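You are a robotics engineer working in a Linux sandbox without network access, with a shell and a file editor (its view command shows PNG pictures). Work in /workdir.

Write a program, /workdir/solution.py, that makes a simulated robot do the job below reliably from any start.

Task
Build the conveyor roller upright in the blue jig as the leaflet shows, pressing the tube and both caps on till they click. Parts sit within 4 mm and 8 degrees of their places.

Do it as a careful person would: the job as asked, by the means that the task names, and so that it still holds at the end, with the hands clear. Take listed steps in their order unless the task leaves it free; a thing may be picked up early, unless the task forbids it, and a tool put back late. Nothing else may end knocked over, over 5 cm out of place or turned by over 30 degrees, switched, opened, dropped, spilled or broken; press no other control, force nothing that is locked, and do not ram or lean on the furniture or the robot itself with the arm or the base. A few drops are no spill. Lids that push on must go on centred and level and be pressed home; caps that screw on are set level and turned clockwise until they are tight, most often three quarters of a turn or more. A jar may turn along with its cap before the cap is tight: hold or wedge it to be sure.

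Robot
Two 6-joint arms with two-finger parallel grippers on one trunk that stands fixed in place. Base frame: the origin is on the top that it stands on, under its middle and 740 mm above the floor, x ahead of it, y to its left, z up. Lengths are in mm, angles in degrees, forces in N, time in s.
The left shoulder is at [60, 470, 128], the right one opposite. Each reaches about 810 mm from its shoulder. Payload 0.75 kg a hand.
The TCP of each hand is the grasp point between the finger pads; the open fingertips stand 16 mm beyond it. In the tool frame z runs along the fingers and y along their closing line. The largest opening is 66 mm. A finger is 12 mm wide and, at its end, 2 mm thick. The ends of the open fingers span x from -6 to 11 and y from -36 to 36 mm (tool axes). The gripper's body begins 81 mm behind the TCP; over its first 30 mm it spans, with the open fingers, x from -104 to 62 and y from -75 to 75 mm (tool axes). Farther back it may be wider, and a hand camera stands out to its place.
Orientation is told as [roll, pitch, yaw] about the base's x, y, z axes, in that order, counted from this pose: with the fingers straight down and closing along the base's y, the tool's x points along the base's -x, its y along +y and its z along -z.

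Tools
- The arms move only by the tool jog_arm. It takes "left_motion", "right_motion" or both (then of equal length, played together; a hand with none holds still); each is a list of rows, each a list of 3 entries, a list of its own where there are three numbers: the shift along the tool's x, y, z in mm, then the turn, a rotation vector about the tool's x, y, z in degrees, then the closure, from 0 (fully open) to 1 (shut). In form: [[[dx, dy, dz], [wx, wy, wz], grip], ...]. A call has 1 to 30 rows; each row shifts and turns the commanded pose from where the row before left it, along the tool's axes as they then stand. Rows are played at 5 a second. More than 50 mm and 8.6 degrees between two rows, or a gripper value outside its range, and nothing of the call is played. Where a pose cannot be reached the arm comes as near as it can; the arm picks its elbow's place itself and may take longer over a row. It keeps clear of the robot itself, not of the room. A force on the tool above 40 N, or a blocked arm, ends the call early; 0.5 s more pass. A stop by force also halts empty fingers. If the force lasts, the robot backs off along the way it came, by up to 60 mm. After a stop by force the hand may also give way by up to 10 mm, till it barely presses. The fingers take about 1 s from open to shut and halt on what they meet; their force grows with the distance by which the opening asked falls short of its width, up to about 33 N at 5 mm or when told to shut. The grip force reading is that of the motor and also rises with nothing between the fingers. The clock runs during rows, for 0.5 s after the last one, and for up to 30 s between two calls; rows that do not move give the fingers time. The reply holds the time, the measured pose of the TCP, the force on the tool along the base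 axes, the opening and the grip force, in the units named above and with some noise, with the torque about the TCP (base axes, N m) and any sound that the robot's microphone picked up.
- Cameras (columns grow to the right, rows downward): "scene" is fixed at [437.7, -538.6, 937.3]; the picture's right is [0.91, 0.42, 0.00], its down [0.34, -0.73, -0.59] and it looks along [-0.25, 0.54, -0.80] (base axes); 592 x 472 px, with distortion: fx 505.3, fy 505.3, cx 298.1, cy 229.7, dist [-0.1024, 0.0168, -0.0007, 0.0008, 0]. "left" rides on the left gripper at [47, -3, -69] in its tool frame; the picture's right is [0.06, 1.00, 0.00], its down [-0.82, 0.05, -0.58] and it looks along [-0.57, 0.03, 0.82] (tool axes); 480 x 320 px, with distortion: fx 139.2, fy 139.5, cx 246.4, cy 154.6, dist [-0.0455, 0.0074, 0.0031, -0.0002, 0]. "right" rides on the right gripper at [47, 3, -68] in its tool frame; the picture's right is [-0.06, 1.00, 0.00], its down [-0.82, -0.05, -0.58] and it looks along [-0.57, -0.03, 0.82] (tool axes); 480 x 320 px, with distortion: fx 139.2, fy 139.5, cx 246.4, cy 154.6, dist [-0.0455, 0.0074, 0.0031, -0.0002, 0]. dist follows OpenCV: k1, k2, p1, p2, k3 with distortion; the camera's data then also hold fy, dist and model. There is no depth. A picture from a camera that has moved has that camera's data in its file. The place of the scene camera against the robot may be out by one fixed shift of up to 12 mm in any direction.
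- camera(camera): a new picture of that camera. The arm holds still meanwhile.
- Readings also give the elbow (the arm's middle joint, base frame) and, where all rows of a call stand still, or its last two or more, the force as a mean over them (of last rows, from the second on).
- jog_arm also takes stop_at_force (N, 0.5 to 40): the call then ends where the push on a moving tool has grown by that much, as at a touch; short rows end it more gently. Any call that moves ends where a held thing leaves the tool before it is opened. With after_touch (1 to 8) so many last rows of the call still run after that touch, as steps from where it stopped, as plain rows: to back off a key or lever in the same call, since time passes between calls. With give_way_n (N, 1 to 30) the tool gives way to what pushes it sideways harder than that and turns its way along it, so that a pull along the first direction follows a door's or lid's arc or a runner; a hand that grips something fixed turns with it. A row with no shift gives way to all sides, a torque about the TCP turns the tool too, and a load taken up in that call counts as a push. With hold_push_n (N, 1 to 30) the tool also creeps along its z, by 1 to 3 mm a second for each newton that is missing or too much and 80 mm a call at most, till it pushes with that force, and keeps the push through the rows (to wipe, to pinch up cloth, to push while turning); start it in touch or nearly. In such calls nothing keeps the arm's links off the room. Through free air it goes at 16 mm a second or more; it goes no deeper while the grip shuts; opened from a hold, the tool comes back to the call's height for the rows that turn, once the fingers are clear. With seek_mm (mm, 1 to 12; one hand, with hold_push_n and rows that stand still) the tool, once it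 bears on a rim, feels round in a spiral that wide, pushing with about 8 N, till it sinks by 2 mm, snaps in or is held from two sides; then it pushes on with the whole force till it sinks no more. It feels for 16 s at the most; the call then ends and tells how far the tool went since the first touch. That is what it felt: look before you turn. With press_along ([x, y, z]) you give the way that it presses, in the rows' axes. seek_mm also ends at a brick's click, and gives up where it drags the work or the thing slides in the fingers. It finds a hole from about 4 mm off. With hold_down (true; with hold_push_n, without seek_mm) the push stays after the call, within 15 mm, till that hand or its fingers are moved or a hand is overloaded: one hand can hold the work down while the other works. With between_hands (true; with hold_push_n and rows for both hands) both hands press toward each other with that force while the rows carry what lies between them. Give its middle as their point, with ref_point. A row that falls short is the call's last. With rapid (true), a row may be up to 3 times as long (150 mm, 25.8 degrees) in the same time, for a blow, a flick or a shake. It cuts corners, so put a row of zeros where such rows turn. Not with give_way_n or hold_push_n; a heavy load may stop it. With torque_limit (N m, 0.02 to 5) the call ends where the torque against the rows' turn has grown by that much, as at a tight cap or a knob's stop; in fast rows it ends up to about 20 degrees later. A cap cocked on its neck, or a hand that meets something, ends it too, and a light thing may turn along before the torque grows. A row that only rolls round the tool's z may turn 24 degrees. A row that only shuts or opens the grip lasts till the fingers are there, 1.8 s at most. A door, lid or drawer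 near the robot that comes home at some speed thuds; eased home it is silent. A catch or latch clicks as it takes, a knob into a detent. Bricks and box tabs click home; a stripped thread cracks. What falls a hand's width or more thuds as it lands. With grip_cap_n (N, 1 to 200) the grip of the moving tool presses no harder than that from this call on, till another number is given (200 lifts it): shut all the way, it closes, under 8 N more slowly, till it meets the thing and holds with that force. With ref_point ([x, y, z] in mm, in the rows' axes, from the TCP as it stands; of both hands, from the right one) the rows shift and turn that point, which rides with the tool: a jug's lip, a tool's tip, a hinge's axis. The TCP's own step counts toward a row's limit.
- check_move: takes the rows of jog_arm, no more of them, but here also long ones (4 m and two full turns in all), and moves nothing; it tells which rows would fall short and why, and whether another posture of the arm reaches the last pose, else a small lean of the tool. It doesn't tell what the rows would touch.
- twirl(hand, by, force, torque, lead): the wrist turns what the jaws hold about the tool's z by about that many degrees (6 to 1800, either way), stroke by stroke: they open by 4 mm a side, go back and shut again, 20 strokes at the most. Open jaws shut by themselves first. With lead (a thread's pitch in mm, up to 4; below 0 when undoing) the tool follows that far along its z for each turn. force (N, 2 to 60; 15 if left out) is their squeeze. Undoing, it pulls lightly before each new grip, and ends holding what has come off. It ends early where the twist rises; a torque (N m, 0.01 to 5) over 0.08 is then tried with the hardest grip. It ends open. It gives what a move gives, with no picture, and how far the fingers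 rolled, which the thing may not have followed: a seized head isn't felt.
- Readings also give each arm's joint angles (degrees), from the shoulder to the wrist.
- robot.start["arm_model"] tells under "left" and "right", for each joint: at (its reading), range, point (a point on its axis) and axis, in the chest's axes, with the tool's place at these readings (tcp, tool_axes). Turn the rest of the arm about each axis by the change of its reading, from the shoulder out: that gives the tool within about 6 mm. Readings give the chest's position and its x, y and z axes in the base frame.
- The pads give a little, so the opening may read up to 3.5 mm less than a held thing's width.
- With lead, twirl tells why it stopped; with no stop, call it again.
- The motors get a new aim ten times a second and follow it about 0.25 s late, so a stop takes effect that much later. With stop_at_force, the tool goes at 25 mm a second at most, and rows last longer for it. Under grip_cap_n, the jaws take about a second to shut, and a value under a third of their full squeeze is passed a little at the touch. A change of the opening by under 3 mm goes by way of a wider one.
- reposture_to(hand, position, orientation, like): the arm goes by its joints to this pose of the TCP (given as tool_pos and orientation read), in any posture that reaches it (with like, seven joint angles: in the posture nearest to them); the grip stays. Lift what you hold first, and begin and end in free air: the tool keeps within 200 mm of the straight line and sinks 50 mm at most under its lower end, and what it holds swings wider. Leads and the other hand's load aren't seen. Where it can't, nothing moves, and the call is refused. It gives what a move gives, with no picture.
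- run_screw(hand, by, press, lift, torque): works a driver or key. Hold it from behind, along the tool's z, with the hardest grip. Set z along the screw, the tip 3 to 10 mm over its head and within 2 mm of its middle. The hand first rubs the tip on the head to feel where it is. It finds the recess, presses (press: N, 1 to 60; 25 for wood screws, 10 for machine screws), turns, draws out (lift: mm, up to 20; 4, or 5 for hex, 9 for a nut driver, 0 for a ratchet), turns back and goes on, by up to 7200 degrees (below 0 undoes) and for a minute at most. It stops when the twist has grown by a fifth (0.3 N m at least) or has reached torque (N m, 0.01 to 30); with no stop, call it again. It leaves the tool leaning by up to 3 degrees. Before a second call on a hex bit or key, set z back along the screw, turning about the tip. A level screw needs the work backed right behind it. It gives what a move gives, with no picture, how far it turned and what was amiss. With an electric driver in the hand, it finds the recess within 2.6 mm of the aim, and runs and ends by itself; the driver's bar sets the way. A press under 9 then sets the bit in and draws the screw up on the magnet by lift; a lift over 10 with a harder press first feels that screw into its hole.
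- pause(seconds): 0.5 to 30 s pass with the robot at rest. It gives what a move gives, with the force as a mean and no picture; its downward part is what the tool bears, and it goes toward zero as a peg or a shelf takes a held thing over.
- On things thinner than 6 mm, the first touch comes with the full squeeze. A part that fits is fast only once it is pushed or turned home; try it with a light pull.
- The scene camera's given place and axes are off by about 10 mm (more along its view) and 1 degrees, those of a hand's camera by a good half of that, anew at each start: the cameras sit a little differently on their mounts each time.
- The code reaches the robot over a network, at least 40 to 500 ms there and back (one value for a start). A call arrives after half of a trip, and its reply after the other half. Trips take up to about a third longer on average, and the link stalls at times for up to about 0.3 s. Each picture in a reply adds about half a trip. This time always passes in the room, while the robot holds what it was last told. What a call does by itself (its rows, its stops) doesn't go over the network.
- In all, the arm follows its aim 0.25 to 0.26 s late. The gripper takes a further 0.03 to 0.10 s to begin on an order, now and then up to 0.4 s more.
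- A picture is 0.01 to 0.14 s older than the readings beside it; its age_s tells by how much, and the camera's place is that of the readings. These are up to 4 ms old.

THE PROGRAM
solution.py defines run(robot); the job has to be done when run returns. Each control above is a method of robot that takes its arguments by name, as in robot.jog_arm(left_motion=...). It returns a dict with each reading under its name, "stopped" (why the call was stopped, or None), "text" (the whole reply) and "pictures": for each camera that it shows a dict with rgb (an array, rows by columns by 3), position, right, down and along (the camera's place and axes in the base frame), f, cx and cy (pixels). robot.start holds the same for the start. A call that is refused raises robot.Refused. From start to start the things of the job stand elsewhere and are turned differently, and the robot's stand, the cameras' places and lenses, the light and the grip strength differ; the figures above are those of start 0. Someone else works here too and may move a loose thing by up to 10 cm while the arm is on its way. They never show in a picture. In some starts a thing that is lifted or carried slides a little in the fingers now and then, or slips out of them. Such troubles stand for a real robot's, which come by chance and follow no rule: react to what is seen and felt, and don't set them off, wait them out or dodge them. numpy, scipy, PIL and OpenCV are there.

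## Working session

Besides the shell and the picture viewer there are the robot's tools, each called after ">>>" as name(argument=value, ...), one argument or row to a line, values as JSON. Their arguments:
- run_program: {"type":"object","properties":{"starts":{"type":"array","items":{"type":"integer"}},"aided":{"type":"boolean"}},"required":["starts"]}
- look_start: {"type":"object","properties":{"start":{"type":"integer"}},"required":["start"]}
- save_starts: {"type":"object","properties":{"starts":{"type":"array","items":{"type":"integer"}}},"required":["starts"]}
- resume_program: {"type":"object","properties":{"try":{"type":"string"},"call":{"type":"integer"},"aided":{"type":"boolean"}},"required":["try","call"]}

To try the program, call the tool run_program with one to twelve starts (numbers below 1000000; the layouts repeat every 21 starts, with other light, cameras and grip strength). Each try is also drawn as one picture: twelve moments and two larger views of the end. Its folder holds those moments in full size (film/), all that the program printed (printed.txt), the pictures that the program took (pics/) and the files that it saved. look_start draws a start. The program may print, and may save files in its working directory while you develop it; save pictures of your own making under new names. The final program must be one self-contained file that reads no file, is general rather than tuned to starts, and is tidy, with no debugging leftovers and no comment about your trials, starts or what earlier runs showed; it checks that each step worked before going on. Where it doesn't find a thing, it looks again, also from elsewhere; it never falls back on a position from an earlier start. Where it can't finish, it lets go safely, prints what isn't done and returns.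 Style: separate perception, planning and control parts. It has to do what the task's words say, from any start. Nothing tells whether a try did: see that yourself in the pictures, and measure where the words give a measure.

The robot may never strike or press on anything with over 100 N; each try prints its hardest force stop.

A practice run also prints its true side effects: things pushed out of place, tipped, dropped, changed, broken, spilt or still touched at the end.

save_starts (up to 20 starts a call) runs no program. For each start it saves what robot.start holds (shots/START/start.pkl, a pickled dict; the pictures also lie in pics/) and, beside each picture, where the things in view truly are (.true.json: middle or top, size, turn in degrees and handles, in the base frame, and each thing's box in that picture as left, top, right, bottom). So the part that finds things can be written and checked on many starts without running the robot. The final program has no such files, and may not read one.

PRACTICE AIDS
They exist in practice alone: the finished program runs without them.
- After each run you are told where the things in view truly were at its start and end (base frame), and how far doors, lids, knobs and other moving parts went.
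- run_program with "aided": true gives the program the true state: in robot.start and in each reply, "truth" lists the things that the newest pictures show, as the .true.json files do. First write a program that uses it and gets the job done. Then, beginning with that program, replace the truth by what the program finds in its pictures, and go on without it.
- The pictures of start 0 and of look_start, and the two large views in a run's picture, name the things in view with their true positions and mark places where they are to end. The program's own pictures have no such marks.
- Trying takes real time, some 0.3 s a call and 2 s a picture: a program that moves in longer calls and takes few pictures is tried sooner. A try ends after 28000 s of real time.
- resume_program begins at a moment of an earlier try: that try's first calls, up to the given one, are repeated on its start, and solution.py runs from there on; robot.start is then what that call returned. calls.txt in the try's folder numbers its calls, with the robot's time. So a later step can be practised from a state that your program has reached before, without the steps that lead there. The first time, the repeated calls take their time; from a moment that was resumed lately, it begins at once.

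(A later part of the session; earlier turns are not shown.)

```bash
cd /workdir/dev; cat src/35_spot.py src/37_survey.py src/40_plan.py
```

```text
# ---------------------------------------------------------------------------------------------
# Perception: spotting things on the bench by their colour and silhouette
# ---------------------------------------------------------------------------------------------

WORK_AREA = vec([-130, -440], [700, 600])
AROUND = np.array([[np.cos(a), np.sin(a)] for a in np.radians(np.arange(0, 360, 30))])


def ramp(x, zero, one):
    return np.clip((x - zero) / (one - zero), 0, 1)


def colour_classes(rgb, seen):
    """How well each pixel fits each class; colours are judged against the green of the bench."""
    logs = cv2.GaussianBlur(np.log(rgb.astype(np.float32) + 6), (0, 0), 0.5)

    def tones(values):
        return values[..., 0] - values[..., 1], values[..., 2] - values[..., 1], values.mean(-1)

    red, blue, light = tones(logs)
    green = (red + blue < -0.18) & (red < -0.02) & (light > 3.9)
    red, blue, light = tones(logs - (np.median(logs[green], 0) if green.sum() > 200 else vec(4.83, 5.0, 4.83)))
    neutral = ramp(red, 0.07, 0.12) * ramp(red, 0.38, 0.28) * ramp(blue - red, 0.18, 0.1) * ramp(blue - red, -0.3, -0.2)
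    classes = np.zeros((DARK + 1,) + light.shape, np.float32)
    classes[SEEN] = 1
    classes[BENCH] = ramp(red, 0.13, 0.08) * ramp(abs(blue), 0.19, 0.13) * ramp(light, -1.0, -0.65)
    classes[OTHER] = 1 - classes[BENCH]
    classes[BLUE] = ramp(blue - red, 0.1, 0.2) * ramp(blue, 0.14, 0.22)
    classes[YELLOW] = ramp(red, 0.05, 0.15) * ramp(blue, -0.12, -0.3)
    classes[RED] = ramp(red, 0.4, 0.6) * ramp(blue, -0.3, -0.15)
    classes[WHITE] = neutral * ramp(light, -0.3, 0.0) * ramp(blue - red, 0.0, -0.05)
    classes[PAPER] = cv2.morphologyEx(classes[WHITE], cv2.MORPH_CLOSE, np.ones((17, 17))) * classes[OTHER]
    classes[GREY] = neutral * ramp(light, 0.2, 0.0) * ramp(light, -1.2, -0.9)
    classes[BLACK] = ramp(light, -0.65, -0.95)
    classes[DARK] = np.maximum(neutral * ramp(light, 0.2, 0.0), ramp(light, -0.4, -0.7) * ramp(red, 0.6, 0.4))
    return np.pad(classes * seen, ((0, 0), (1, 1), (1, 1)))


class Colours:
    """A picture's colour classes, leaving out what the given bodies (shape, pose) hide."""

    def __init__(self, view, hiders=()):
        self.view = view
        columns, rows = np.meshgrid(np.arange(1.5, view.size[0], 4), np.arange(1.5, view.size[1], 4))
        rays = view.rays(np.stack([columns, rows], -1).reshape(-1, 2)) @ view.camera.R.T
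        points = view.camera.p + rays * (view.camera.p[2] / np.maximum(-rays[:, 2:], 0.2))
        seen = np.ones(len(points), bool)
        for shape, pose in hiders:
            seen &= ~shape.hides(pose.local(points), pose.local(view.camera.p), 3.0)
        seen = cv2.resize(seen.reshape(rows.shape).astype(np.float32), view.rgb.shape[1::-1])
        self.classes = colour_classes(view.rgb, seen)

    def pixels(self, points):
        return self.view.project(self.view.camera.local(points))

    def at(self, pixels, colour):
        index = np.clip(pixels + 1.5, 0, self.view.size + 1).astype(int)
        return self.classes[colour, index[..., 1], index[..., 0]]

    def likeness(self, shape, attitude, places):
        """From 0 to 1: how much the picture looks as if the shape lay in that attitude at each of the places."""
        points, normals, colours = shape.skin
        pixels = self.pixels(places[:, None] + attitude.apply(points))
        area = (unit(self.view.camera.p - places - attitude.p) @ attitude.R @ normals.T).clip(min=0)
        seen = (area * self.at(pixels, SEEN)).sum(1) + 1e-6
        within = (area * self.at(pixels, colours)).sum(1) / seen

        hull = self.pixels(places[:, None] + attitude.apply(shape.hull))
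        corners = np.take_along_axis(hull, (hull @ AROUND.T).argmax(1)[..., None], 1)
        sides = np.roll(corners, -1, 1) - corners
        length = np.linalg.norm(sides, axis=-1) + 1e-6
        margin = 1.2 + 0.025 * np.ptp(corners, axis=1).min(1)[:, None, None]
        rim = corners + margin * sides[..., ::-1] * vec(1, -1) / length[..., None]
        rim = np.stack([rim + share * sides for share in (0.2, 0.5, 0.8)])
        free = (length * self.at(rim, BENCH)).sum((0, 2))
        foreign = (length * (self.at(rim, OTHER) - self.at(rim, shape.colour))).sum((0, 2))
        around = (free + 0.5 * np.minimum(foreign, free)) / ((length * self.at(rim, SEEN)).sum((0, 2)) + 1e-6)
        return within * around * ramp(seen / area.sum(1), 0.5, 0.9)

    def spot(self, shape, attitudes, allowed, most=2):
        """The likeliest sightings of the shape among the places that `allowed` passes, best first."""
        step = max(shape.radius / 2.5, 4.0)
        places = np.stack(np.meshgrid(*(np.arange(a, b, step) for a, b in WORK_AREA.T), [0.0]), -1).reshape(-1, 3)
        probes = self.pixels(places[:, None] + circle(0.8 * shape.radius, shape.radius / 2, 5)[0])
        places = places[self.at(probes, shape.colour).max(1) > 0.5]
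        places = places[allowed(places)]
        if not len(places):
            return []
        scores = np.array([self.likeness(shape, attitude, places) for attitude in attitudes])
        sightings = []
        while len(sightings) < most and scores.max() > 0.2:
            k, i = np.unravel_index(scores.argmax(), scores.shape)
            near = places[i] + level_grid(step, step, step / 4)
            fine = self.likeness(shape, attitudes[k], near)
            place = near[fine > fine.max() - 0.02].mean(0)
            sight = place - self.view.camera.p
            sightings.append(Sighting(attitudes[k].shifted(place), place, fine.max(), 0.025 * (sight @ sight) / -sight[2]))
            scores[:, np.linalg.norm(places - place, axis=1) < 50] = 0
        return sightings


Sighting = namedtuple("Sighting", "pose place score error")


def standing(yaws=(0,)):
    return [Pose(R=turn(yaw * UP)) for yaw in yaws]


def fallen(shape):
    """The attitudes of a part that lies on its side or stands on its head."""
    lying = [turn(yaw * UP) @ turn(vec(0, 90, 0)) for yaw in range(0, 360, 15)]
    return ([Pose(shape.radius * UP - R[:, 2] * shape.height / 2, R) for R in lying]
            + [Pose(shape.height * UP, turn(vec(180, 0, 0)))])


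def agreed(sightings):
    """The sighting that most of the others bear out, moved to their mean place, with their summed merit."""
    best = None
    for one in sightings:
        group = [s for s in sightings if norm(s.place - one.place) < 15 + 1.5 * max(s.error, one.error)]
        merit = sum(s.score ** 3 for s in group)
        weights = [s.score ** 3 / s.error ** 2 for s in group]
        lead, place = group[int(np.argmax(weights))], np.average([s.place for s in group], 0, weights)
        if best is None or merit > best.score:
            best = Sighting(lead.pose.shifted(place - lead.place), place, merit, lead.error)
    return best


def spot_leaflet(pictures):
    """The pose of the leaflet that fits all the pictures (as Colours) best, and how well it fits."""
    def fit(yaw, places, count, gap):
        across, upward = np.linspace(-0.9, 0.9, count + 1), np.linspace(0.08, 0.92, count)
        inner, outer = (np.vstack([LEAFLET.on_face(vec(-1, 1) * (1 + out / 210), upward),
                                   LEAFLET.on_face(across, [-out / 300, 1 + out / 300])]) for out in (-gap, gap))
        R, total = turn(yaw * UP), 0
        for picture in pictures:
            facing = (picture.view.camera.p - places - R @ LEAFLET.FOOT) @ (R @ LEAFLET.NORMAL) > 0
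            face, within, beyond = (picture.pixels(places[:, None] + points @ R.T)
                                    for points in (LEAFLET.on_face(across, upward), inner, outer))
            border = picture.at(within, PAPER) * (picture.at(beyond, SEEN) + picture.at(beyond, BENCH) - 2 * picture.at(beyond, PAPER))
            total = total + facing * (border.mean(1) + (0.3 * picture.at(face, WHITE) - picture.at(face, BENCH)).mean(1))
        return total.max(), yaw, places[total.argmax()]

    everywhere = level_grid(600, 400, 40) + vec(100, 0, 0)
    best = max((fit(yaw, everywhere, 3, 35) for yaw in range(0, 360, 12)), key=lambda f: f[0])
    for half in (100, 50, 25):
        places = best[2] + level_grid(half, half, half / 5)
        best = max((fit(best[1] + k * half / 25, places, 8, half / 4) for k in range(-4, 5)), key=lambda f: f[0])
    return Pose(best[2], turn(best[1] * UP)), best[0]


# ---------------------------------------------------------------------------------------------
# Perception: what stands where on the bench
# ---------------------------------------------------------------------------------------------

SURE = 0.5      # likeness from which a sighting is believed


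def colours_of(view, hiders=()):
    return Colours(view, list(hiders) + ([(view.fingers, view.tool)] if view.eye else []))


def off_the_robot(places):
    x, y = places[:, 0], places[:, 1]
    return (np.hypot(x, y) > 50) & (np.hypot(x - 60, abs(y) - 470) > 110)


def attitudes_of(shape):
    return standing({JIG: range(0, 90, 10), HOLDER: range(0, 180, 30)}.get(shape, (0,)))


def adjust(views, sightings):
    """Corrects the cameras and the hands' skews so that the views agree; returns the place of each shape.

    `sightings` lists for each shape (index of the view, sighting).
    """
    eyes = list(dict.fromkeys(view.eye for view in views))
    spread = np.hstack([[4, 4, 3, 3, 3, 3] if eye else [10, 10, 10, 0.7, 0.7, 0.7] for eye in eyes] + [0.3] * 3 * len(views))
    heights = [shape.plate[2] if shape.plate else shape.height / 2 for shape in sightings]
    rays = [(k, i, unit(views[i].camera.local(s.place + heights[k] * UP)), s.score)
            for k, group in enumerate(sightings.values()) for i, s in group]

    def parts_of(x):
        shared, own, places = np.split(x, [6 * len(eyes), len(spread)])
        return dict(zip(eyes, shared.reshape(-1, 6))), own.reshape(-1, 3), places.reshape(-1, 2)

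    def cameras(shared, own):
        for view, wobble in zip(views, own):
            change = Pose(shared[view.eye][:3], turn(shared[view.eye][3:] + wobble))
            yield view.tool @ change @ view.eye.mount if view.eye else view.camera @ change

    def misfit(x):
        shared, own, places = parts_of(x)
        poses = list(cameras(shared, own))
        off = np.array([(unit(poses[i].local([*places[k], heights[k]])) - ray) * score / 0.006 for k, i, ray, score in rays])
        return np.r_[(off / (1 + (off * off).sum(1, keepdims=True) / 4) ** 0.25).ravel(), x[:len(spread)] / spread]

    guess = [np.mean([s.place[:2] for _, s in group], 0) for group in sightings.values()]
    shared, own, places = parts_of(least_squares(misfit, np.hstack([0 * spread] + guess), max_nfev=15).x)
    for view, camera in zip(views, list(cameras(shared, own))):
        view.camera = camera
    for eye in filter(None, eyes):
        eye.skew = eye.skew @ Pose(R=turn(shared[eye][3:]))
    return {shape: vec(*place, 0) for shape, place in zip(sightings, places)}


def spot_all(pictures):
    """The poses of the jig, the holder and the standing parts that the pictures (as Colours) show, by shape."""
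    sightings, poses = {}, {}
    for shape in [JIG, HOLDER] + [part.shape for part in PARTS[1:]]:
        seen = [(i, s) for i, picture in enumerate(pictures) for s in picture.spot(shape, attitudes_of(shape), off_the_robot)]
        best = agreed([s._replace(error=2 * s.error) for _, s in seen])
        group = [(i, s) for i, s in seen if s.score > 0.9 * SURE and norm(s.place - best.place) < 25 + 3 * s.error]
        if group:
            sightings[shape], poses[shape] = group, best.pose
    places = adjust([picture.view for picture in pictures], sightings) if sightings else {}
    return {shape: Pose(place, poses[shape].R) for shape, place in places.items()}


def spot_near(picture, shape, attitudes, place, within, taken=()):
    """The best sighting within that distance of the place and not on the `taken` bodies, if it can be believed."""
    def allowed(places):
        near = np.linalg.norm((places - place)[:, :2], axis=1) < within
        return near & off_the_robot(places) & (gap_to(places + 10 * UP, taken) > 0)

    return next((s for s in picture.spot(shape, attitudes, allowed, most=1) if s.score > SURE), None)


# ---------------------------------------------------------------------------------------------
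# Planning: what stands where, how to grip, and which way to go
# ---------------------------------------------------------------------------------------------

MAST = [(vec(0, 0, 0), vec(0, 0, 20), 45), (vec(0, 0, 20), vec(-4, 0, 90), 36),
        (vec(0, 0, 80), vec(-105, 0, 400), 23), (vec(-105, 0, 400), vec(-150, 0, 720), 26)]
ARM_BASE = Shape([(110, 0, 16), (72, 16, 150)], DARK)
GRIPPER = np.array([(x, y, -97, 16) for x in (-88, -54, -20, 14, 46) for y in (-59, -30, 0, 30, 59)
                    if abs(y) < 40 or -30 < x < 30]
                   + [(46, 0, -78, 22), (-80, 0, -125, 34), (0, 0, -125, 45), (0, 0, -165, 40)], float)
FINGER = vec([4, 2, 11, 6], [2, 4, -1, 9], [1, 8, -16, 12], [0, 14, -33, 16], [-2, 20, -53, 21], [-2, 20, -72, 23])
YAWS = np.arange(-165.0, 181, 15)
LEANS = np.arange(-40.0, 61, 5)


class Cell:
    """What is known about the things on the bench."""

    def __init__(self):
        self.jig = self.holder = self.leaflet = None
        self.loose = {}              # part: its pose, for the parts that lie about
        self.mounted = []            # the parts that are home in the jig

    def stack(self, jig=None):
        jig = jig or self.jig
        return [(JIG, jig)] + [(part.shape, jig.shifted(part.seat * UP)) for part in self.mounted]

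    def surroundings(self, without=None):
        """All bodies (shape, pose) other than the stack and the part left out."""
        bodies = [(HOLDER, self.holder), (LEAFLET, self.leaflet)]
        bodies += [(part.shape, pose) for part, pose in self.loose.items() if part != without]
        return [body for body in bodies if body[1] is not None]


def rod_distance(points, a, b):
    share = np.clip((points - a) @ (b - a) / ((b - a) @ (b - a)), 0, 1)
    return np.linalg.norm(points - a - share[..., None] * (b - a), axis=-1)


def gap_to(points, bodies, rods=()):
    """How far the points are from the nearest of the bodies and rods (end, end, radius)."""
    gaps = [shape.distance(pose.local(points)) for shape, pose in bodies]
    gaps += [rod_distance(points, a, b) - radius for a, b, radius in rods]
    return np.min(gaps, 0) if gaps else np.full(points.shape[:-1], np.inf)


def slant_of(axis, R):
    """The lean that a hand with axes R would need, for a part gripped with that axis to stand upright."""
    return np.degrees(np.arctan2(-R[..., 0] @ axis, -R[..., 2] @ axis))


def grip_height(part, slant):
    """Where on its axis a part is gripped, so that the fingertips end as far above its foot at any slant."""
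    slant = np.radians(np.minimum(abs(slant), 60))
    return part.tips + 7 * np.cos(slant) + 5 * np.sin(slant)


def gripping(part, pose, yaw, lean):
    """The stance(s) in which the part is gripped when it has that pose."""
    yaw, lean = np.broadcast_arrays(yaw, lean)
    R = hand_axes(yaw, lean)
    place = pose.p + grip_height(part, slant_of(pose.axis, R))[..., None] * pose.axis - R @ PADS
    return np.concatenate([place, yaw[..., None], lean[..., None]], -1)


def raised(stance, by):
    return stance + np.multiply.outer(by, vec(0, 0, 1, 0, 0)).reshape(np.shape(by) + (1,) * (stance.ndim - 1) + (5,))


def wide_for(part):
    """The opening with which the fingers go past the part."""
    return min(2 * part.shape.radius + 22, MAX_OPENING)


def hover_rise(part, pose):
    """How far above the grip the hand takes its first look."""
    return 75.0 + max(part.shape.height - part.tips - 16, 0) * (pose.axis[2] > 0.9)


def clear_rise(part, pose):
    """How far above the grip the fingertips are just clear of the part."""
    return 9.0 + (part.shape.height - part.tips if pose.axis[2] > 0.9 else max(part.shape.radius + 8, part.tips * -pose.axis[2]))


def yaw_for(pose, yaw):
    """The yaw nearest to the given one at which the fingers close across a part with that pose."""
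    return yaw if abs(pose.axis[2]) > 0.95 else yaw + wrap(2 * (azimuth(pose.axis) - yaw)) / 2


def peep_shift(part, yaw, lean):
    """The level shift of the hand that lets its camera see past a held part to what lies under it."""
    far = 0 if part.shape is SPINDLE else (part.shape.radius + np.interp(lean, (-50, 0, 15, 30), (54, 14, 14, -10)))
    return swivel(yaw, 0)[..., 0] * np.asarray(far)[..., None]


def lowest_foot(part, slant):
    """How low the hand can take the part's foot: to its seat, or till the spindle nears the palm."""
    return np.maximum(part.seat, SPINDLE_TOP - 80 - grip_height(part, slant))


class Planner:
    """Judges stances and ways for one arm.

    `skew` is how its hand truly stands against its readings; `rods` stand for the other arm;
    `slack` scales what is kept in reserve from the joints' limits and from things.
    """

    def __init__(self, kin, skew, rods, cell, slack=1.0):
        self.kin, self.skew, self.cell, self.slack = kin, skew, cell, slack
        self.rods = MAST + rods
        self.bases = [(ARM_BASE, Pose(kin.shoulder * vec(1, side, 0))) for side in (-1, 1)]

    def assess(self, stances, opening, bodies, straddled=(), load=None):
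        """Joint angles and least clearance at the stances.

        The fingers may be close to the `straddled` bodies. `load` holds points of a held part, in the tool frame.
        """
        tool = pose_of(stances)
        q = self.kin.joints(tool @ self.skew.inverse())
        elbow, wrist, _ = self.kin.links(q)
        forearm = wrist[..., None, :] + np.linspace(0, 1, 7)[:, None] * (elbow - wrist)[..., None, :]
        spheres = np.vstack([GRIPPER] + [(FINGER + vec(0, opening / 2, 0, 0)) * vec(1, side, 1, 1) for side in (-1, 1)]
                            + ([] if load is None else [np.c_[load, 0 * load[:, 0]]]))
        centres = tool.p[..., None, :] + spheres[:, :3] @ np.swapaxes(tool.R, -1, -2)
        gripper = centres[..., :len(GRIPPER), :]
        gaps = [gap_to(centres, list(bodies) + self.bases, self.rods) - spheres[:, 3],
                3 * (gap_to(gripper, straddled) - GRIPPER[:, 3]) + 4, gripper[..., 2] - GRIPPER[:, 3],
                gap_to(forearm, list(bodies) + list(straddled), self.rods) - 32]
        return q, np.concatenate(gaps, -1).min(-1)

    def strain(self, q, gap):
        """The cost of being near the joints' limits and near things."""
        margin = self.kin.margin(q)
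        return (np.maximum(14 - margin, 0) / 4) ** 2 + (np.maximum(35 - gap, 0) / 7) ** 2

    def cost(self, stances, opening, bodies, straddled=()):
        """The cost of going through the stances (first index), infinite where that can't be done."""
        q, gap = self.assess(stances, opening, bodies, straddled)
        _, _, _, yaw, lean = np.moveaxis(self.kin.polar(stances[0]), -1, 0)
        ease = (yaw / 70) ** 2 + (lean / np.where(lean > 0, 17, 10)) ** 2 + (yaw * lean / 1200) ** 2
        possible = ((self.kin.margin(q) > 4 * self.slack) & (gap > 6 * self.slack)).all(0) & (np.ptp(q, axis=0).max(-1) < 100)
        return np.where(possible, self.strain(q, gap).max(0) + ease, np.inf)

    def picks(self, part, pose, rising=True):
        """The stances in which the part could be gripped where it is, and their costs."""
        yaws = YAWS if abs(pose.axis[2]) > 0.95 else azimuth(pose.axis) + vec(0, 180)
        stances = gripping(part, pose, yaws[:, None], LEANS).reshape(-1, 5)
        own, stack = [(part.shape, pose)], self.cell.stack()
        bodies, straddled = (stack, own) if rising else ([], own + stack)
        rises = vec(0, 0.3, 1) * hover_rise(part, pose)
        return stances, self.cost(raised(stances, rises), wide_for(part), self.cell.surroundings(part) + bodies, straddled)

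    def mounts(self, part, slants):
        """For each slant, the best yaw for putting the part on the stack, and its cost."""
        slants = np.asarray(slants, float)[:, None]
        above = gripping(part, self.cell.jig.shifted((part.entry + 22) * UP), YAWS, slants)
        peeping, lowest = above.copy(), above.copy()
        peeping[..., :3] += peep_shift(part, YAWS, slants)
        lowest[..., 2] += lowest_foot(part, slants) - part.entry - 22
        costs = self.cost(np.stack([above, peeping, (above + lowest) / 2, lowest]), wide_for(part),
                          self.cell.surroundings(part), self.cell.stack())
        return YAWS[costs.argmin(1)], np.where(abs(slants[:, 0]) < 80, costs.min(1), np.inf)

    def set_downs(self, part, place, slants, tilt):
        """For each slant, the best stance for setting the part down, upright or tilted, and its cost."""
        slants = np.asarray(slants, float)[:, None]
        leans = slants - np.sign(slants) * tilt
        R = hand_axes(YAWS, leans)
        height = grip_height(part, slants) if tilt == 0 else part.shape.radius + 0 * slants
        stances = np.concatenate([place + height[..., None] * UP - R @ PADS, np.stack(np.broadcast_arrays(YAWS, leans), -1)], -1)
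        costs = self.cost(raised(stances, vec(0, 25, 60)), wide_for(part), self.cell.surroundings(part) + self.cell.stack())
        return stances[np.arange(len(slants)), costs.argmin(1)], costs.min(1)

    def route(self, start, goal, opening, bodies, load=None):
        """Legs (arrays of stances) from one stance to another that keep clear of things, or None."""
        ends = self.kin.polar(np.array([start, goal]))
        ways = []
        for height in (0, 130, 190, 250, 300, 340):
            for radius in (900, 500, 430, 360, 290):
                vias = ends.clip(max=vec(radius, 999, 999, 999, 999), min=vec(0, -999, height, -999, -999))
                ways += [[ends[0], *vias, ends[1]], [ends[0], *vias * vec(1, 1, 1, 0, 0) + vec(0, 0, 0, 0, 10), ends[1]]]
        ways = np.unique(ways, axis=0)
        counts = (8, 22, 8)
        paths = self.kin.stance(np.concatenate(
            [np.linspace(ways[:, k], ways[:, k + 1], count, axis=1) for k, count in enumerate(counts)], 1))
        q, gap = self.assess(paths, opening, bodies, load=load)
        steps = np.diff(paths, axis=1)
        level = np.linalg.norm(steps[..., :2], axis=-1)
        length = np.hypot(level, steps[..., 2]) + 1.5 * abs(steps[..., 3:]).sum(-1)
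        # Loose parts may have been moved since they were seen, so level travel is better done above them all.
        ceiling = max([0] + [shape.height for shape, _ in bodies if shape in (PULLEY, TUBE, BEARING_CAP)]) + 25
        under = 16 if load is None else max(load[:, 2].max(), 16)
        low = ramp(paths[:, 1:, 2] - under, ceiling, ceiling - 50)
        cost = (length * (1 + 1.5 * self.strain(q, gap)[:, 1:]) + 2 * level * low).sum(1)
        margin = self.kin.margin(q)
        safe = ((gap.min(1) > np.minimum(12, gap[:, [0, -1]].min(1) - 2))
                & (margin.min(1) > np.minimum(1, margin[:, [0, -1]].min(1) - 1))
                & (abs(np.diff(q, axis=1)).max((1, 2)) < 50))
        if not safe.any():
            return None
        best = paths[np.where(safe, cost, np.inf).argmin()]
        return [leg for leg in np.split(best, np.cumsum(counts)[:-1]) if abs(leg[-1] - leg[0]).max() > 0.5]


def flipped(part, pose):
    return pose @ Pose(part.shape.height * UP, turn(vec(180, 0, 0)))


# A move takes a part, gripped as if it had `pose`, to the stack or else to `place` on the bench.
Move = namedtuple("Move", "cost side pose stance place tilt")


def cheapest_move(planner, side, part, pose, put_costs, tried, place=None, tilt=0):
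    """The best grip for one arm, given the costs of putting the part down as a function of the slant."""
    best = Move(np.inf, side, pose, None, place, tilt)
    for held in (pose, flipped(part, pose)) if part.reversible and abs(pose.axis[2]) < 0.9 else (pose,):
        stances, costs = planner.picks(part, held)
        for earlier in tried:
            costs += 4 * np.exp(-(wrap(stances[:, 3] - earlier[3]) / 30) ** 2 - ((stances[:, 4] - earlier[4]) / 15) ** 2)
        stances, costs = stances[np.isfinite(costs)], costs[np.isfinite(costs)]
        if len(costs):
            slants, which = np.unique(slant_of(held.axis, pose_of(stances).R).round(), return_inverse=True)
            costs = costs + put_costs(slants)[which]
            if costs.min() < best.cost:
                best = best._replace(cost=costs.min(), pose=held, stance=stances[costs.argmin()])
    return best


def free_places(cell, part, pose, on_bench):
    """Some roomy places on the bench, well apart, for setting the part down."""
    places = level_grid(200, 360, 20) + vec(220, 0, 0)
    bases = [(ARM_BASE, Pose([60, side * 470, 0])) for side in (-1, 1)]
    room = np.minimum(*(gap_to(places + z * UP, cell.surroundings(part) + cell.stack() + bases, MAST) for z in (5, 100)))
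    merit = np.minimum(room, 90) - 0.1 * np.linalg.norm(places - cell.jig.p, axis=1) - 0.1 * np.linalg.norm(places - pose.p, axis=1)
    merit[(room < part.shape.radius + 22) | ~on_bench(places)] = -np.inf
    while np.isfinite(merit.max()):
        place = places[merit.argmax()]
        merit[np.linalg.norm(places - place, axis=1) < 70] = -np.inf
        yield place


def next_move(planners, cell, part, on_bench, tried=()):
    """The next move for a loose part: straight to the stack if that goes well, else by way of the bench."""
    def to_stack(pose, tried=()):
        return min((cheapest_move(planner, side, part, pose, lambda slants: planner.mounts(part, slants)[1], tried)
                    for side, planner in planners.items()), key=lambda move: move.cost)

    pose = cell.loose[part]
    best = to_stack(pose, tried)
    if best.cost > 10 and part.shape is not SPINDLE:
        tilt = 90 if pose.axis[2] < -0.7 else 0
        for place in islice(free_places(cell, part, pose, on_bench), 6):
            onward = 6 + to_stack(Pose(place)).cost
            for side, planner in planners.items() if onward < best.cost else ():
                move = cheapest_move(planner, side, part, pose,
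                                     lambda slants: planner.set_downs(part, place, slants, tilt)[1] + onward, tried, place, tilt)
                best = min(best, move, key=lambda move: move.cost)
    return best if np.isfinite(best.cost) else None
```

```bash
cd /workdir/dev; cat src/50_arm.py src/60_hand.py
```

```text
# ---------------------------------------------------------------------------------------------
# Control: moving an arm with soft, sticky joints
# ---------------------------------------------------------------------------------------------

class Friction:
    """Belief about each joint's dead band: its middle (reading minus command) and its half width.

    Outside the band a joint follows its command; inside, it only creeps toward the middle.
    """

    USUAL = vec(0.2, 1.0, 0.6, 0.2, 0.35, 0.3)
    CREEP = vec(0.16, 0.06, 0.14, 0.22, 0.2, 0.2)      # share of the way per second
    WANDER = vec(1.0, 3.0, 2.0, 1.0, 1.5, 1.0)         # how much a change of posture shifts the middle
    STILL = vec(0.02, 0.05, 0.05, 0.05, 0.05, 0.1)     # errors that are let be

    def __init__(self):
        self.middles = np.arange(-4, 4.01, 0.04)[None, None, :]
        scales = np.exp(np.linspace(-0.8, 0.8, 11))
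        self.widths = self.USUAL[:, None, None] * scales[None, :, None]
        self.width_prior = np.exp(-0.5 * (np.log(scales) / 0.3) ** 2)[None, :, None]
        self.reset(0.3)

    def reset(self, spread):
        self.belief = np.tile(self.width_prior * np.exp(-0.5 * (self.middles / spread) ** 2), (6, 1, 1))
        self.belief /= self.belief.sum((1, 2), keepdims=True)

    def response(self, pull, seconds):
        held = np.clip(pull, -self.widths, self.widths)
        return pull - held * np.exp(-self.CREEP * seconds)[:, None, None]

    def learn(self, before, old_command, waited, command, after, travelled):
        """Takes in that the joints went from `before` to `after`, the tool having come `travelled` mm."""
        fresh = 1 - np.exp(-travelled / 400 - 0.01)
        for j in range(6):
            blurred = cv2.GaussianBlur(self.belief[j], (0, 1), (0.03 + 0.0008 * travelled * self.WANDER[j]) / 0.04, sigmaY=0.01)
            self.belief[j] = (1 - fresh) * blurred + fresh * blurred.sum(0) * self.width_prior[0] / self.width_prior.sum()
        q = before[:, None, None]
        if travelled < 15:
            q = q + self.response(old_command[:, None, None] + self.middles - q, waited)
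        q = q + self.response(command[:, None, None] + self.middles - q, 1.0)
        self.belief = self.belief / (1 + ((q - after[:, None, None]) / (0.16 if travelled < 15 else 0.3)) ** 2) ** 3 + 1e-12
        self.belief /= self.belief.sum((1, 2), keepdims=True)

    @property
    def middle(self):
        return (self.belief * self.middles).sum((1, 2))

    def command(self, goal, now):
        """Joint command that should bring the joints from `now` to `goal`."""
        width, way = (self.belief * self.widths).sum((1, 2)), goal - now
        lead = np.minimum(np.maximum(abs(way) - self.STILL, 0) * (1 / self.CREEP - 1), width * (1 - self.CREEP))
        return goal + np.sign(way) * lead - self.middle


class Arm:
    """Moves one arm to poses as its joints read them."""

    def __init__(self, robot, side):
        self.robot, self.side = robot, side
        self.reply = robot.start
        self.kin = Kinematics(self.reply["arm_model"][side], vec(0, 0, self.reply["chest position"][2]))
        self.friction = Friction()
        self.sent = self.pose                # the pose last commanded
        self.closure = 0.0
        self.heard = []                      # the sounds during its moves

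    @property
    def pose(self):
        angles = self.reply[self.side + "_orientation"]
        return Pose(self.reply[self.side + "_tool_pos"],
                    Rotation.from_euler("xyz", angles, degrees=True).as_matrix() @ FINGERS_DOWN)

    @property
    def opening(self):
        return float(self.reply[self.side + "_gripper_width"])

    @property
    def force(self):
        return np.array(self.reply.get(self.side + "_mean force", self.reply[self.side + "_contact_force"]))

    def jog(self, rows, **options):
        self.reply = self.robot.jog_arm(**{self.side + "_motion": rows}, **options)
        if self.reply.get("heard"):
            self.heard.append(str(self.reply["heard"]))
        return self.reply["stopped"]

    def play(self, poses, rest=0, **options):
        """Commands the poses, one a row. Returns why the arm stopped early, or None."""
        rows, last = [], self.sent
        for pose in poses:
            step = last.inverse() @ pose
            rows.append([step.p.tolist(), rotvec(step.R).tolist(), self.closure])
            last = pose
        rows += [[[0, 0, 0], [0, 0, 0], self.closure]] * rest
        for first in range(0, len(rows), 30):
            stopped = self.jog(rows[first:first + 30], **options)
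            if stopped:
                self.anchor()
                return stopped
        self.sent = last
        return None

    def anchor(self):
        """Sets the command to where the arm is, for the robot may have shifted it by itself."""
        self.sent = self.pose
        try:
            self.reply = self.robot.reposture_to(
                hand=self.side, position=self.reply[self.side + "_tool_pos"],
                orientation=self.reply[self.side + "_orientation"], like=self.reply[self.side + "_joint angles"])
        except self.robot.Refused:
            self.friction.reset(1.0)

    def move(self, goals, speed=25.0, learn=True, **options):
        """Goes through the poses in straight lines, at `speed` mm a row."""
        last, poses, travelled = self.pose, [], 0.0
        began, old_command = self.reply["time"], self.kin.joints(self.sent)
        before = q = self.kin.joints(last)
        for goal in goals:
            length = max(norm(goal.p - last.p), norm(rotvec(last.R.T @ goal.R)) * speed / 6.0, 1e-6)
            count = int(np.ceil(length / speed))
            for i in range(count):
                before, q = q, self.kin.joints(last.toward(goal, (i + 1) / count))
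                poses.append(self.kin.forward(self.friction.command(q, before)))
            last, travelled = goal, travelled + length
        stopped = self.play(poses, **options)
        if learn and not stopped:
            waited = max(self.reply["time"] - began - 0.2 * len(poses) - 0.9, 0)
            self.friction.learn(before, old_command, waited, self.kin.joints(self.sent), self.kin.joints(self.pose), travelled)
        return stopped

    def grip(self, opening):
        self.closure = float(np.clip(1 - opening / MAX_OPENING, 0, 1))
        return self.play([], rest=2)


# ---------------------------------------------------------------------------------------------
# Control: what one hand can do
# ---------------------------------------------------------------------------------------------

class Mishap(Exception):
    """A step didn't work out."""


class Hand:
    """An arm with its camera. Its poses are true ones: the readings with the skew taken out."""

    HELD_UP = 4.5       # mm behind its command, at which a sinking hand bears on something
    PRESSING = 9.0      # mm behind its command, at which it presses as hard as its grip can bear

    def __init__(self, robot, side):
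        self.arm = Arm(robot, side)
        self.eye = Eye(robot.start["pictures"][side], self.arm.pose)
        self.load = None

    @property
    def pose(self):
        return self.arm.pose @ self.eye.skew

    @property
    def clicked(self):
        return any(word in sound for sound in self.arm.heard for word in ("snap", "click"))

    def look(self):
        picture = self.arm.robot.camera(camera=self.arm.side)["pictures"][self.arm.side]
        return self.eye.view(picture, self.arm.opening)

    def watch(self, target, key=None):
        """Measures the load and the target anew; with a `key` shape, that has to show well."""
        view = self.look()
        if self.load and not self.load.update(view) and key:
            raise Mishap(f"the {self.load.part.name} doesn't show in the fingers")
        if not target.update(view, self.load, key) and key:
            raise Mishap("the camera doesn't show what was expected")

    def check(self, stopped):
        if self.load and (stopped or self.arm.opening < self.load.part.width - 5):
            self.arm.play([], rest=5)
            if self.arm.opening < 4:
                name, self.load = self.load.part.name, None
                raise Mishap(f"the {name} left the fingers")
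        if stopped:
            raise Mishap(f"the arm stopped: {stopped}")

    def go(self, *poses, **options):
        self.check(self.arm.move([pose @ self.eye.skew.inverse() for pose in poses], **options))

    def follow(self, legs):
        for leg in legs:
            stride = max(1, int(22 / (np.linalg.norm(np.diff(leg, axis=0) * vec(1, 1, 1, 4, 4), axis=1).max() + 1e-6)))
            self.go(*(pose_of(stance) for stance in leg[:0:-stride][::-1]))

    def settle(self, goal, aside, upward=4.0):
        """Brings the load's foot, or else the pads, that near to where they are with the hand at the goal."""
        point = self.load.pose.p if self.load else PADS
        for _ in range(5):
            miss = self.pose.apply(point) - goal.apply(point)
            if norm(miss[:2]) < aside and abs(miss[2]) < upward and norm(rotvec(self.pose.R.T @ goal.R)) < 1.5:
                return
            self.go(goal, speed=12.0)

    def relax(self):
        """Takes the strain off the joints, so that they neither creep nor press."""
        self.go(self.pose, learn=False)

    def rise(self, by, step=20.0):
        self.go(self.pose.shifted(by * UP), speed=step, learn=False)

    def lower(self, goal, step, learn=True):
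        """Sinks straight to the goal, a step at a time. Returns False where something holds the hand up."""
        height = self.pose.p[2] - goal.p[2]
        for left in np.linspace(height, 0, max(int(np.ceil(height / step)), 1) + 1)[1:]:
            before = self.pose.p[2]
            self.go(goal.shifted(left * UP), learn=learn)
            if self.pose.p[2] - goal.p[2] - left > self.HELD_UP and before - self.pose.p[2] < 0.6 * step:
                return False
        return True

    def open(self, opening):
        self.load = None
        self.check(self.arm.grip(opening))

    def grasp(self, part, target, yaw, lean):
        """Closes in on the target's last body from above, looking again on the way, and grips it."""
        def grip():
            return pose_of(gripping(part, target.last_pose, yaw_for(target.last_pose, yaw), lean))

        clear = clear_rise(part, target.last_pose) * UP
        self.go(grip().shifted(clear), speed=12.0)
        self.watch(target, part.shape)
        self.settle(grip().shifted(clear), 2.5)
        if not self.lower(grip(), 10.0):
            raise Mishap(f"the fingers can't get down to the {part.name}")
        self.watch(target, part.shape)
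        self.settle(grip(), 1.2, 1.2)
        self.relax()
        pose = self.pose.inverse() @ target.last_pose
        self.check(self.arm.grip(0))
        if abs(self.arm.opening + 0.8 - part.width) > 4.5:
            raise Mishap(f"the fingers missed the {part.name}")
        self.load = Load(part, pose.shifted(vec(0, -pose.apply(pose.local(PADS)[2] * UP)[1], 0)))

    def holding(self, foot, yaw):
        """The pose in which the hand holds its load upright with its foot at that point."""
        R = hand_axes(yaw, self.load.slant)
        R = swing(R @ self.load.pose.axis, UP) @ R
        return Pose(foot - R @ self.load.pose.p, R)

    def line_up(self, stack, yaw):
        """Looks past the load at the first gate, from close by."""
        part = self.load.part
        self.watch(stack, part.gates[0])
        peep = stack.top_of(part.gates[0]) + 14 * UP + peep_shift(part, yaw, self.load.slant)
        self.go(self.holding(peep, yaw), speed=12.0)
        self.watch(stack, part.gates[0])

    def thread(self, stack, yaw):
        """Takes the load down through its gates. Returns the gate that held it up, or None."""
        part = self.load.part
        for gate in part.gates:
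            def over(height):
                return self.holding(stack.top_of(gate) + height * UP, yaw)

            if gate is part.gates[0]:
                self.go(over(14), speed=10.0)
            elif not self.lower(over(12), 12.0):
                return gate
            self.watch(stack)
            if not self.lower(over(5), 4.5):
                return gate
            self.settle(over(4), 1.1)
            if not self.lower(over(-6), 3.5, learn=False):
                return gate
        return None

    def feel_in(self, stack, gate):
        """Lets the load, which bears on the gate, feel for the way in. Returns whether it went in."""
        self.relax()
        stopped = self.arm.play([], rest=3, hold_push_n=10, seek_mm=5, press_along=(-self.pose.R[2]).tolist())
        self.arm.anchor()
        self.check(stopped)
        return (self.pose @ self.load.pose).p[2] < stack.top_of(gate)[2] - 3.5

    def push_home(self, stack):
        """Takes the load down the stack to its seat, and presses it till it clicks if it is to."""
        part, start = self.load.part, self.pose
        foot = (start @ self.load.pose).p[2] - stack.base.p[2]
        depth = foot - lowest_foot(part, self.load.slant)
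        if depth > 8:
            self.lower(start.shifted((6 - depth) * UP), 10.0, learn=False)
        if part.shape is PULLEY:
            return
        limit = self.PRESSING if part.clicks else 3.0
        for sunk in np.arange(start.p[2] - self.pose.p[2] + 2, depth + limit + 4, 2.0):
            home = part.clicks and self.clicked
            self.go(start.shifted(-sunk * UP), learn=False)
            if home or self.pose.p[2] - start.p[2] + sunk > limit:
                return

    def let_go(self, height):
        """Opens, and goes straight up till the hand is at that height."""
        opening = wide_for(self.load.part)
        self.relax()
        self.open(opening)
        self.rise(max(height - self.pose.p[2], 15), 15.0)
        self.arm.anchor()
```

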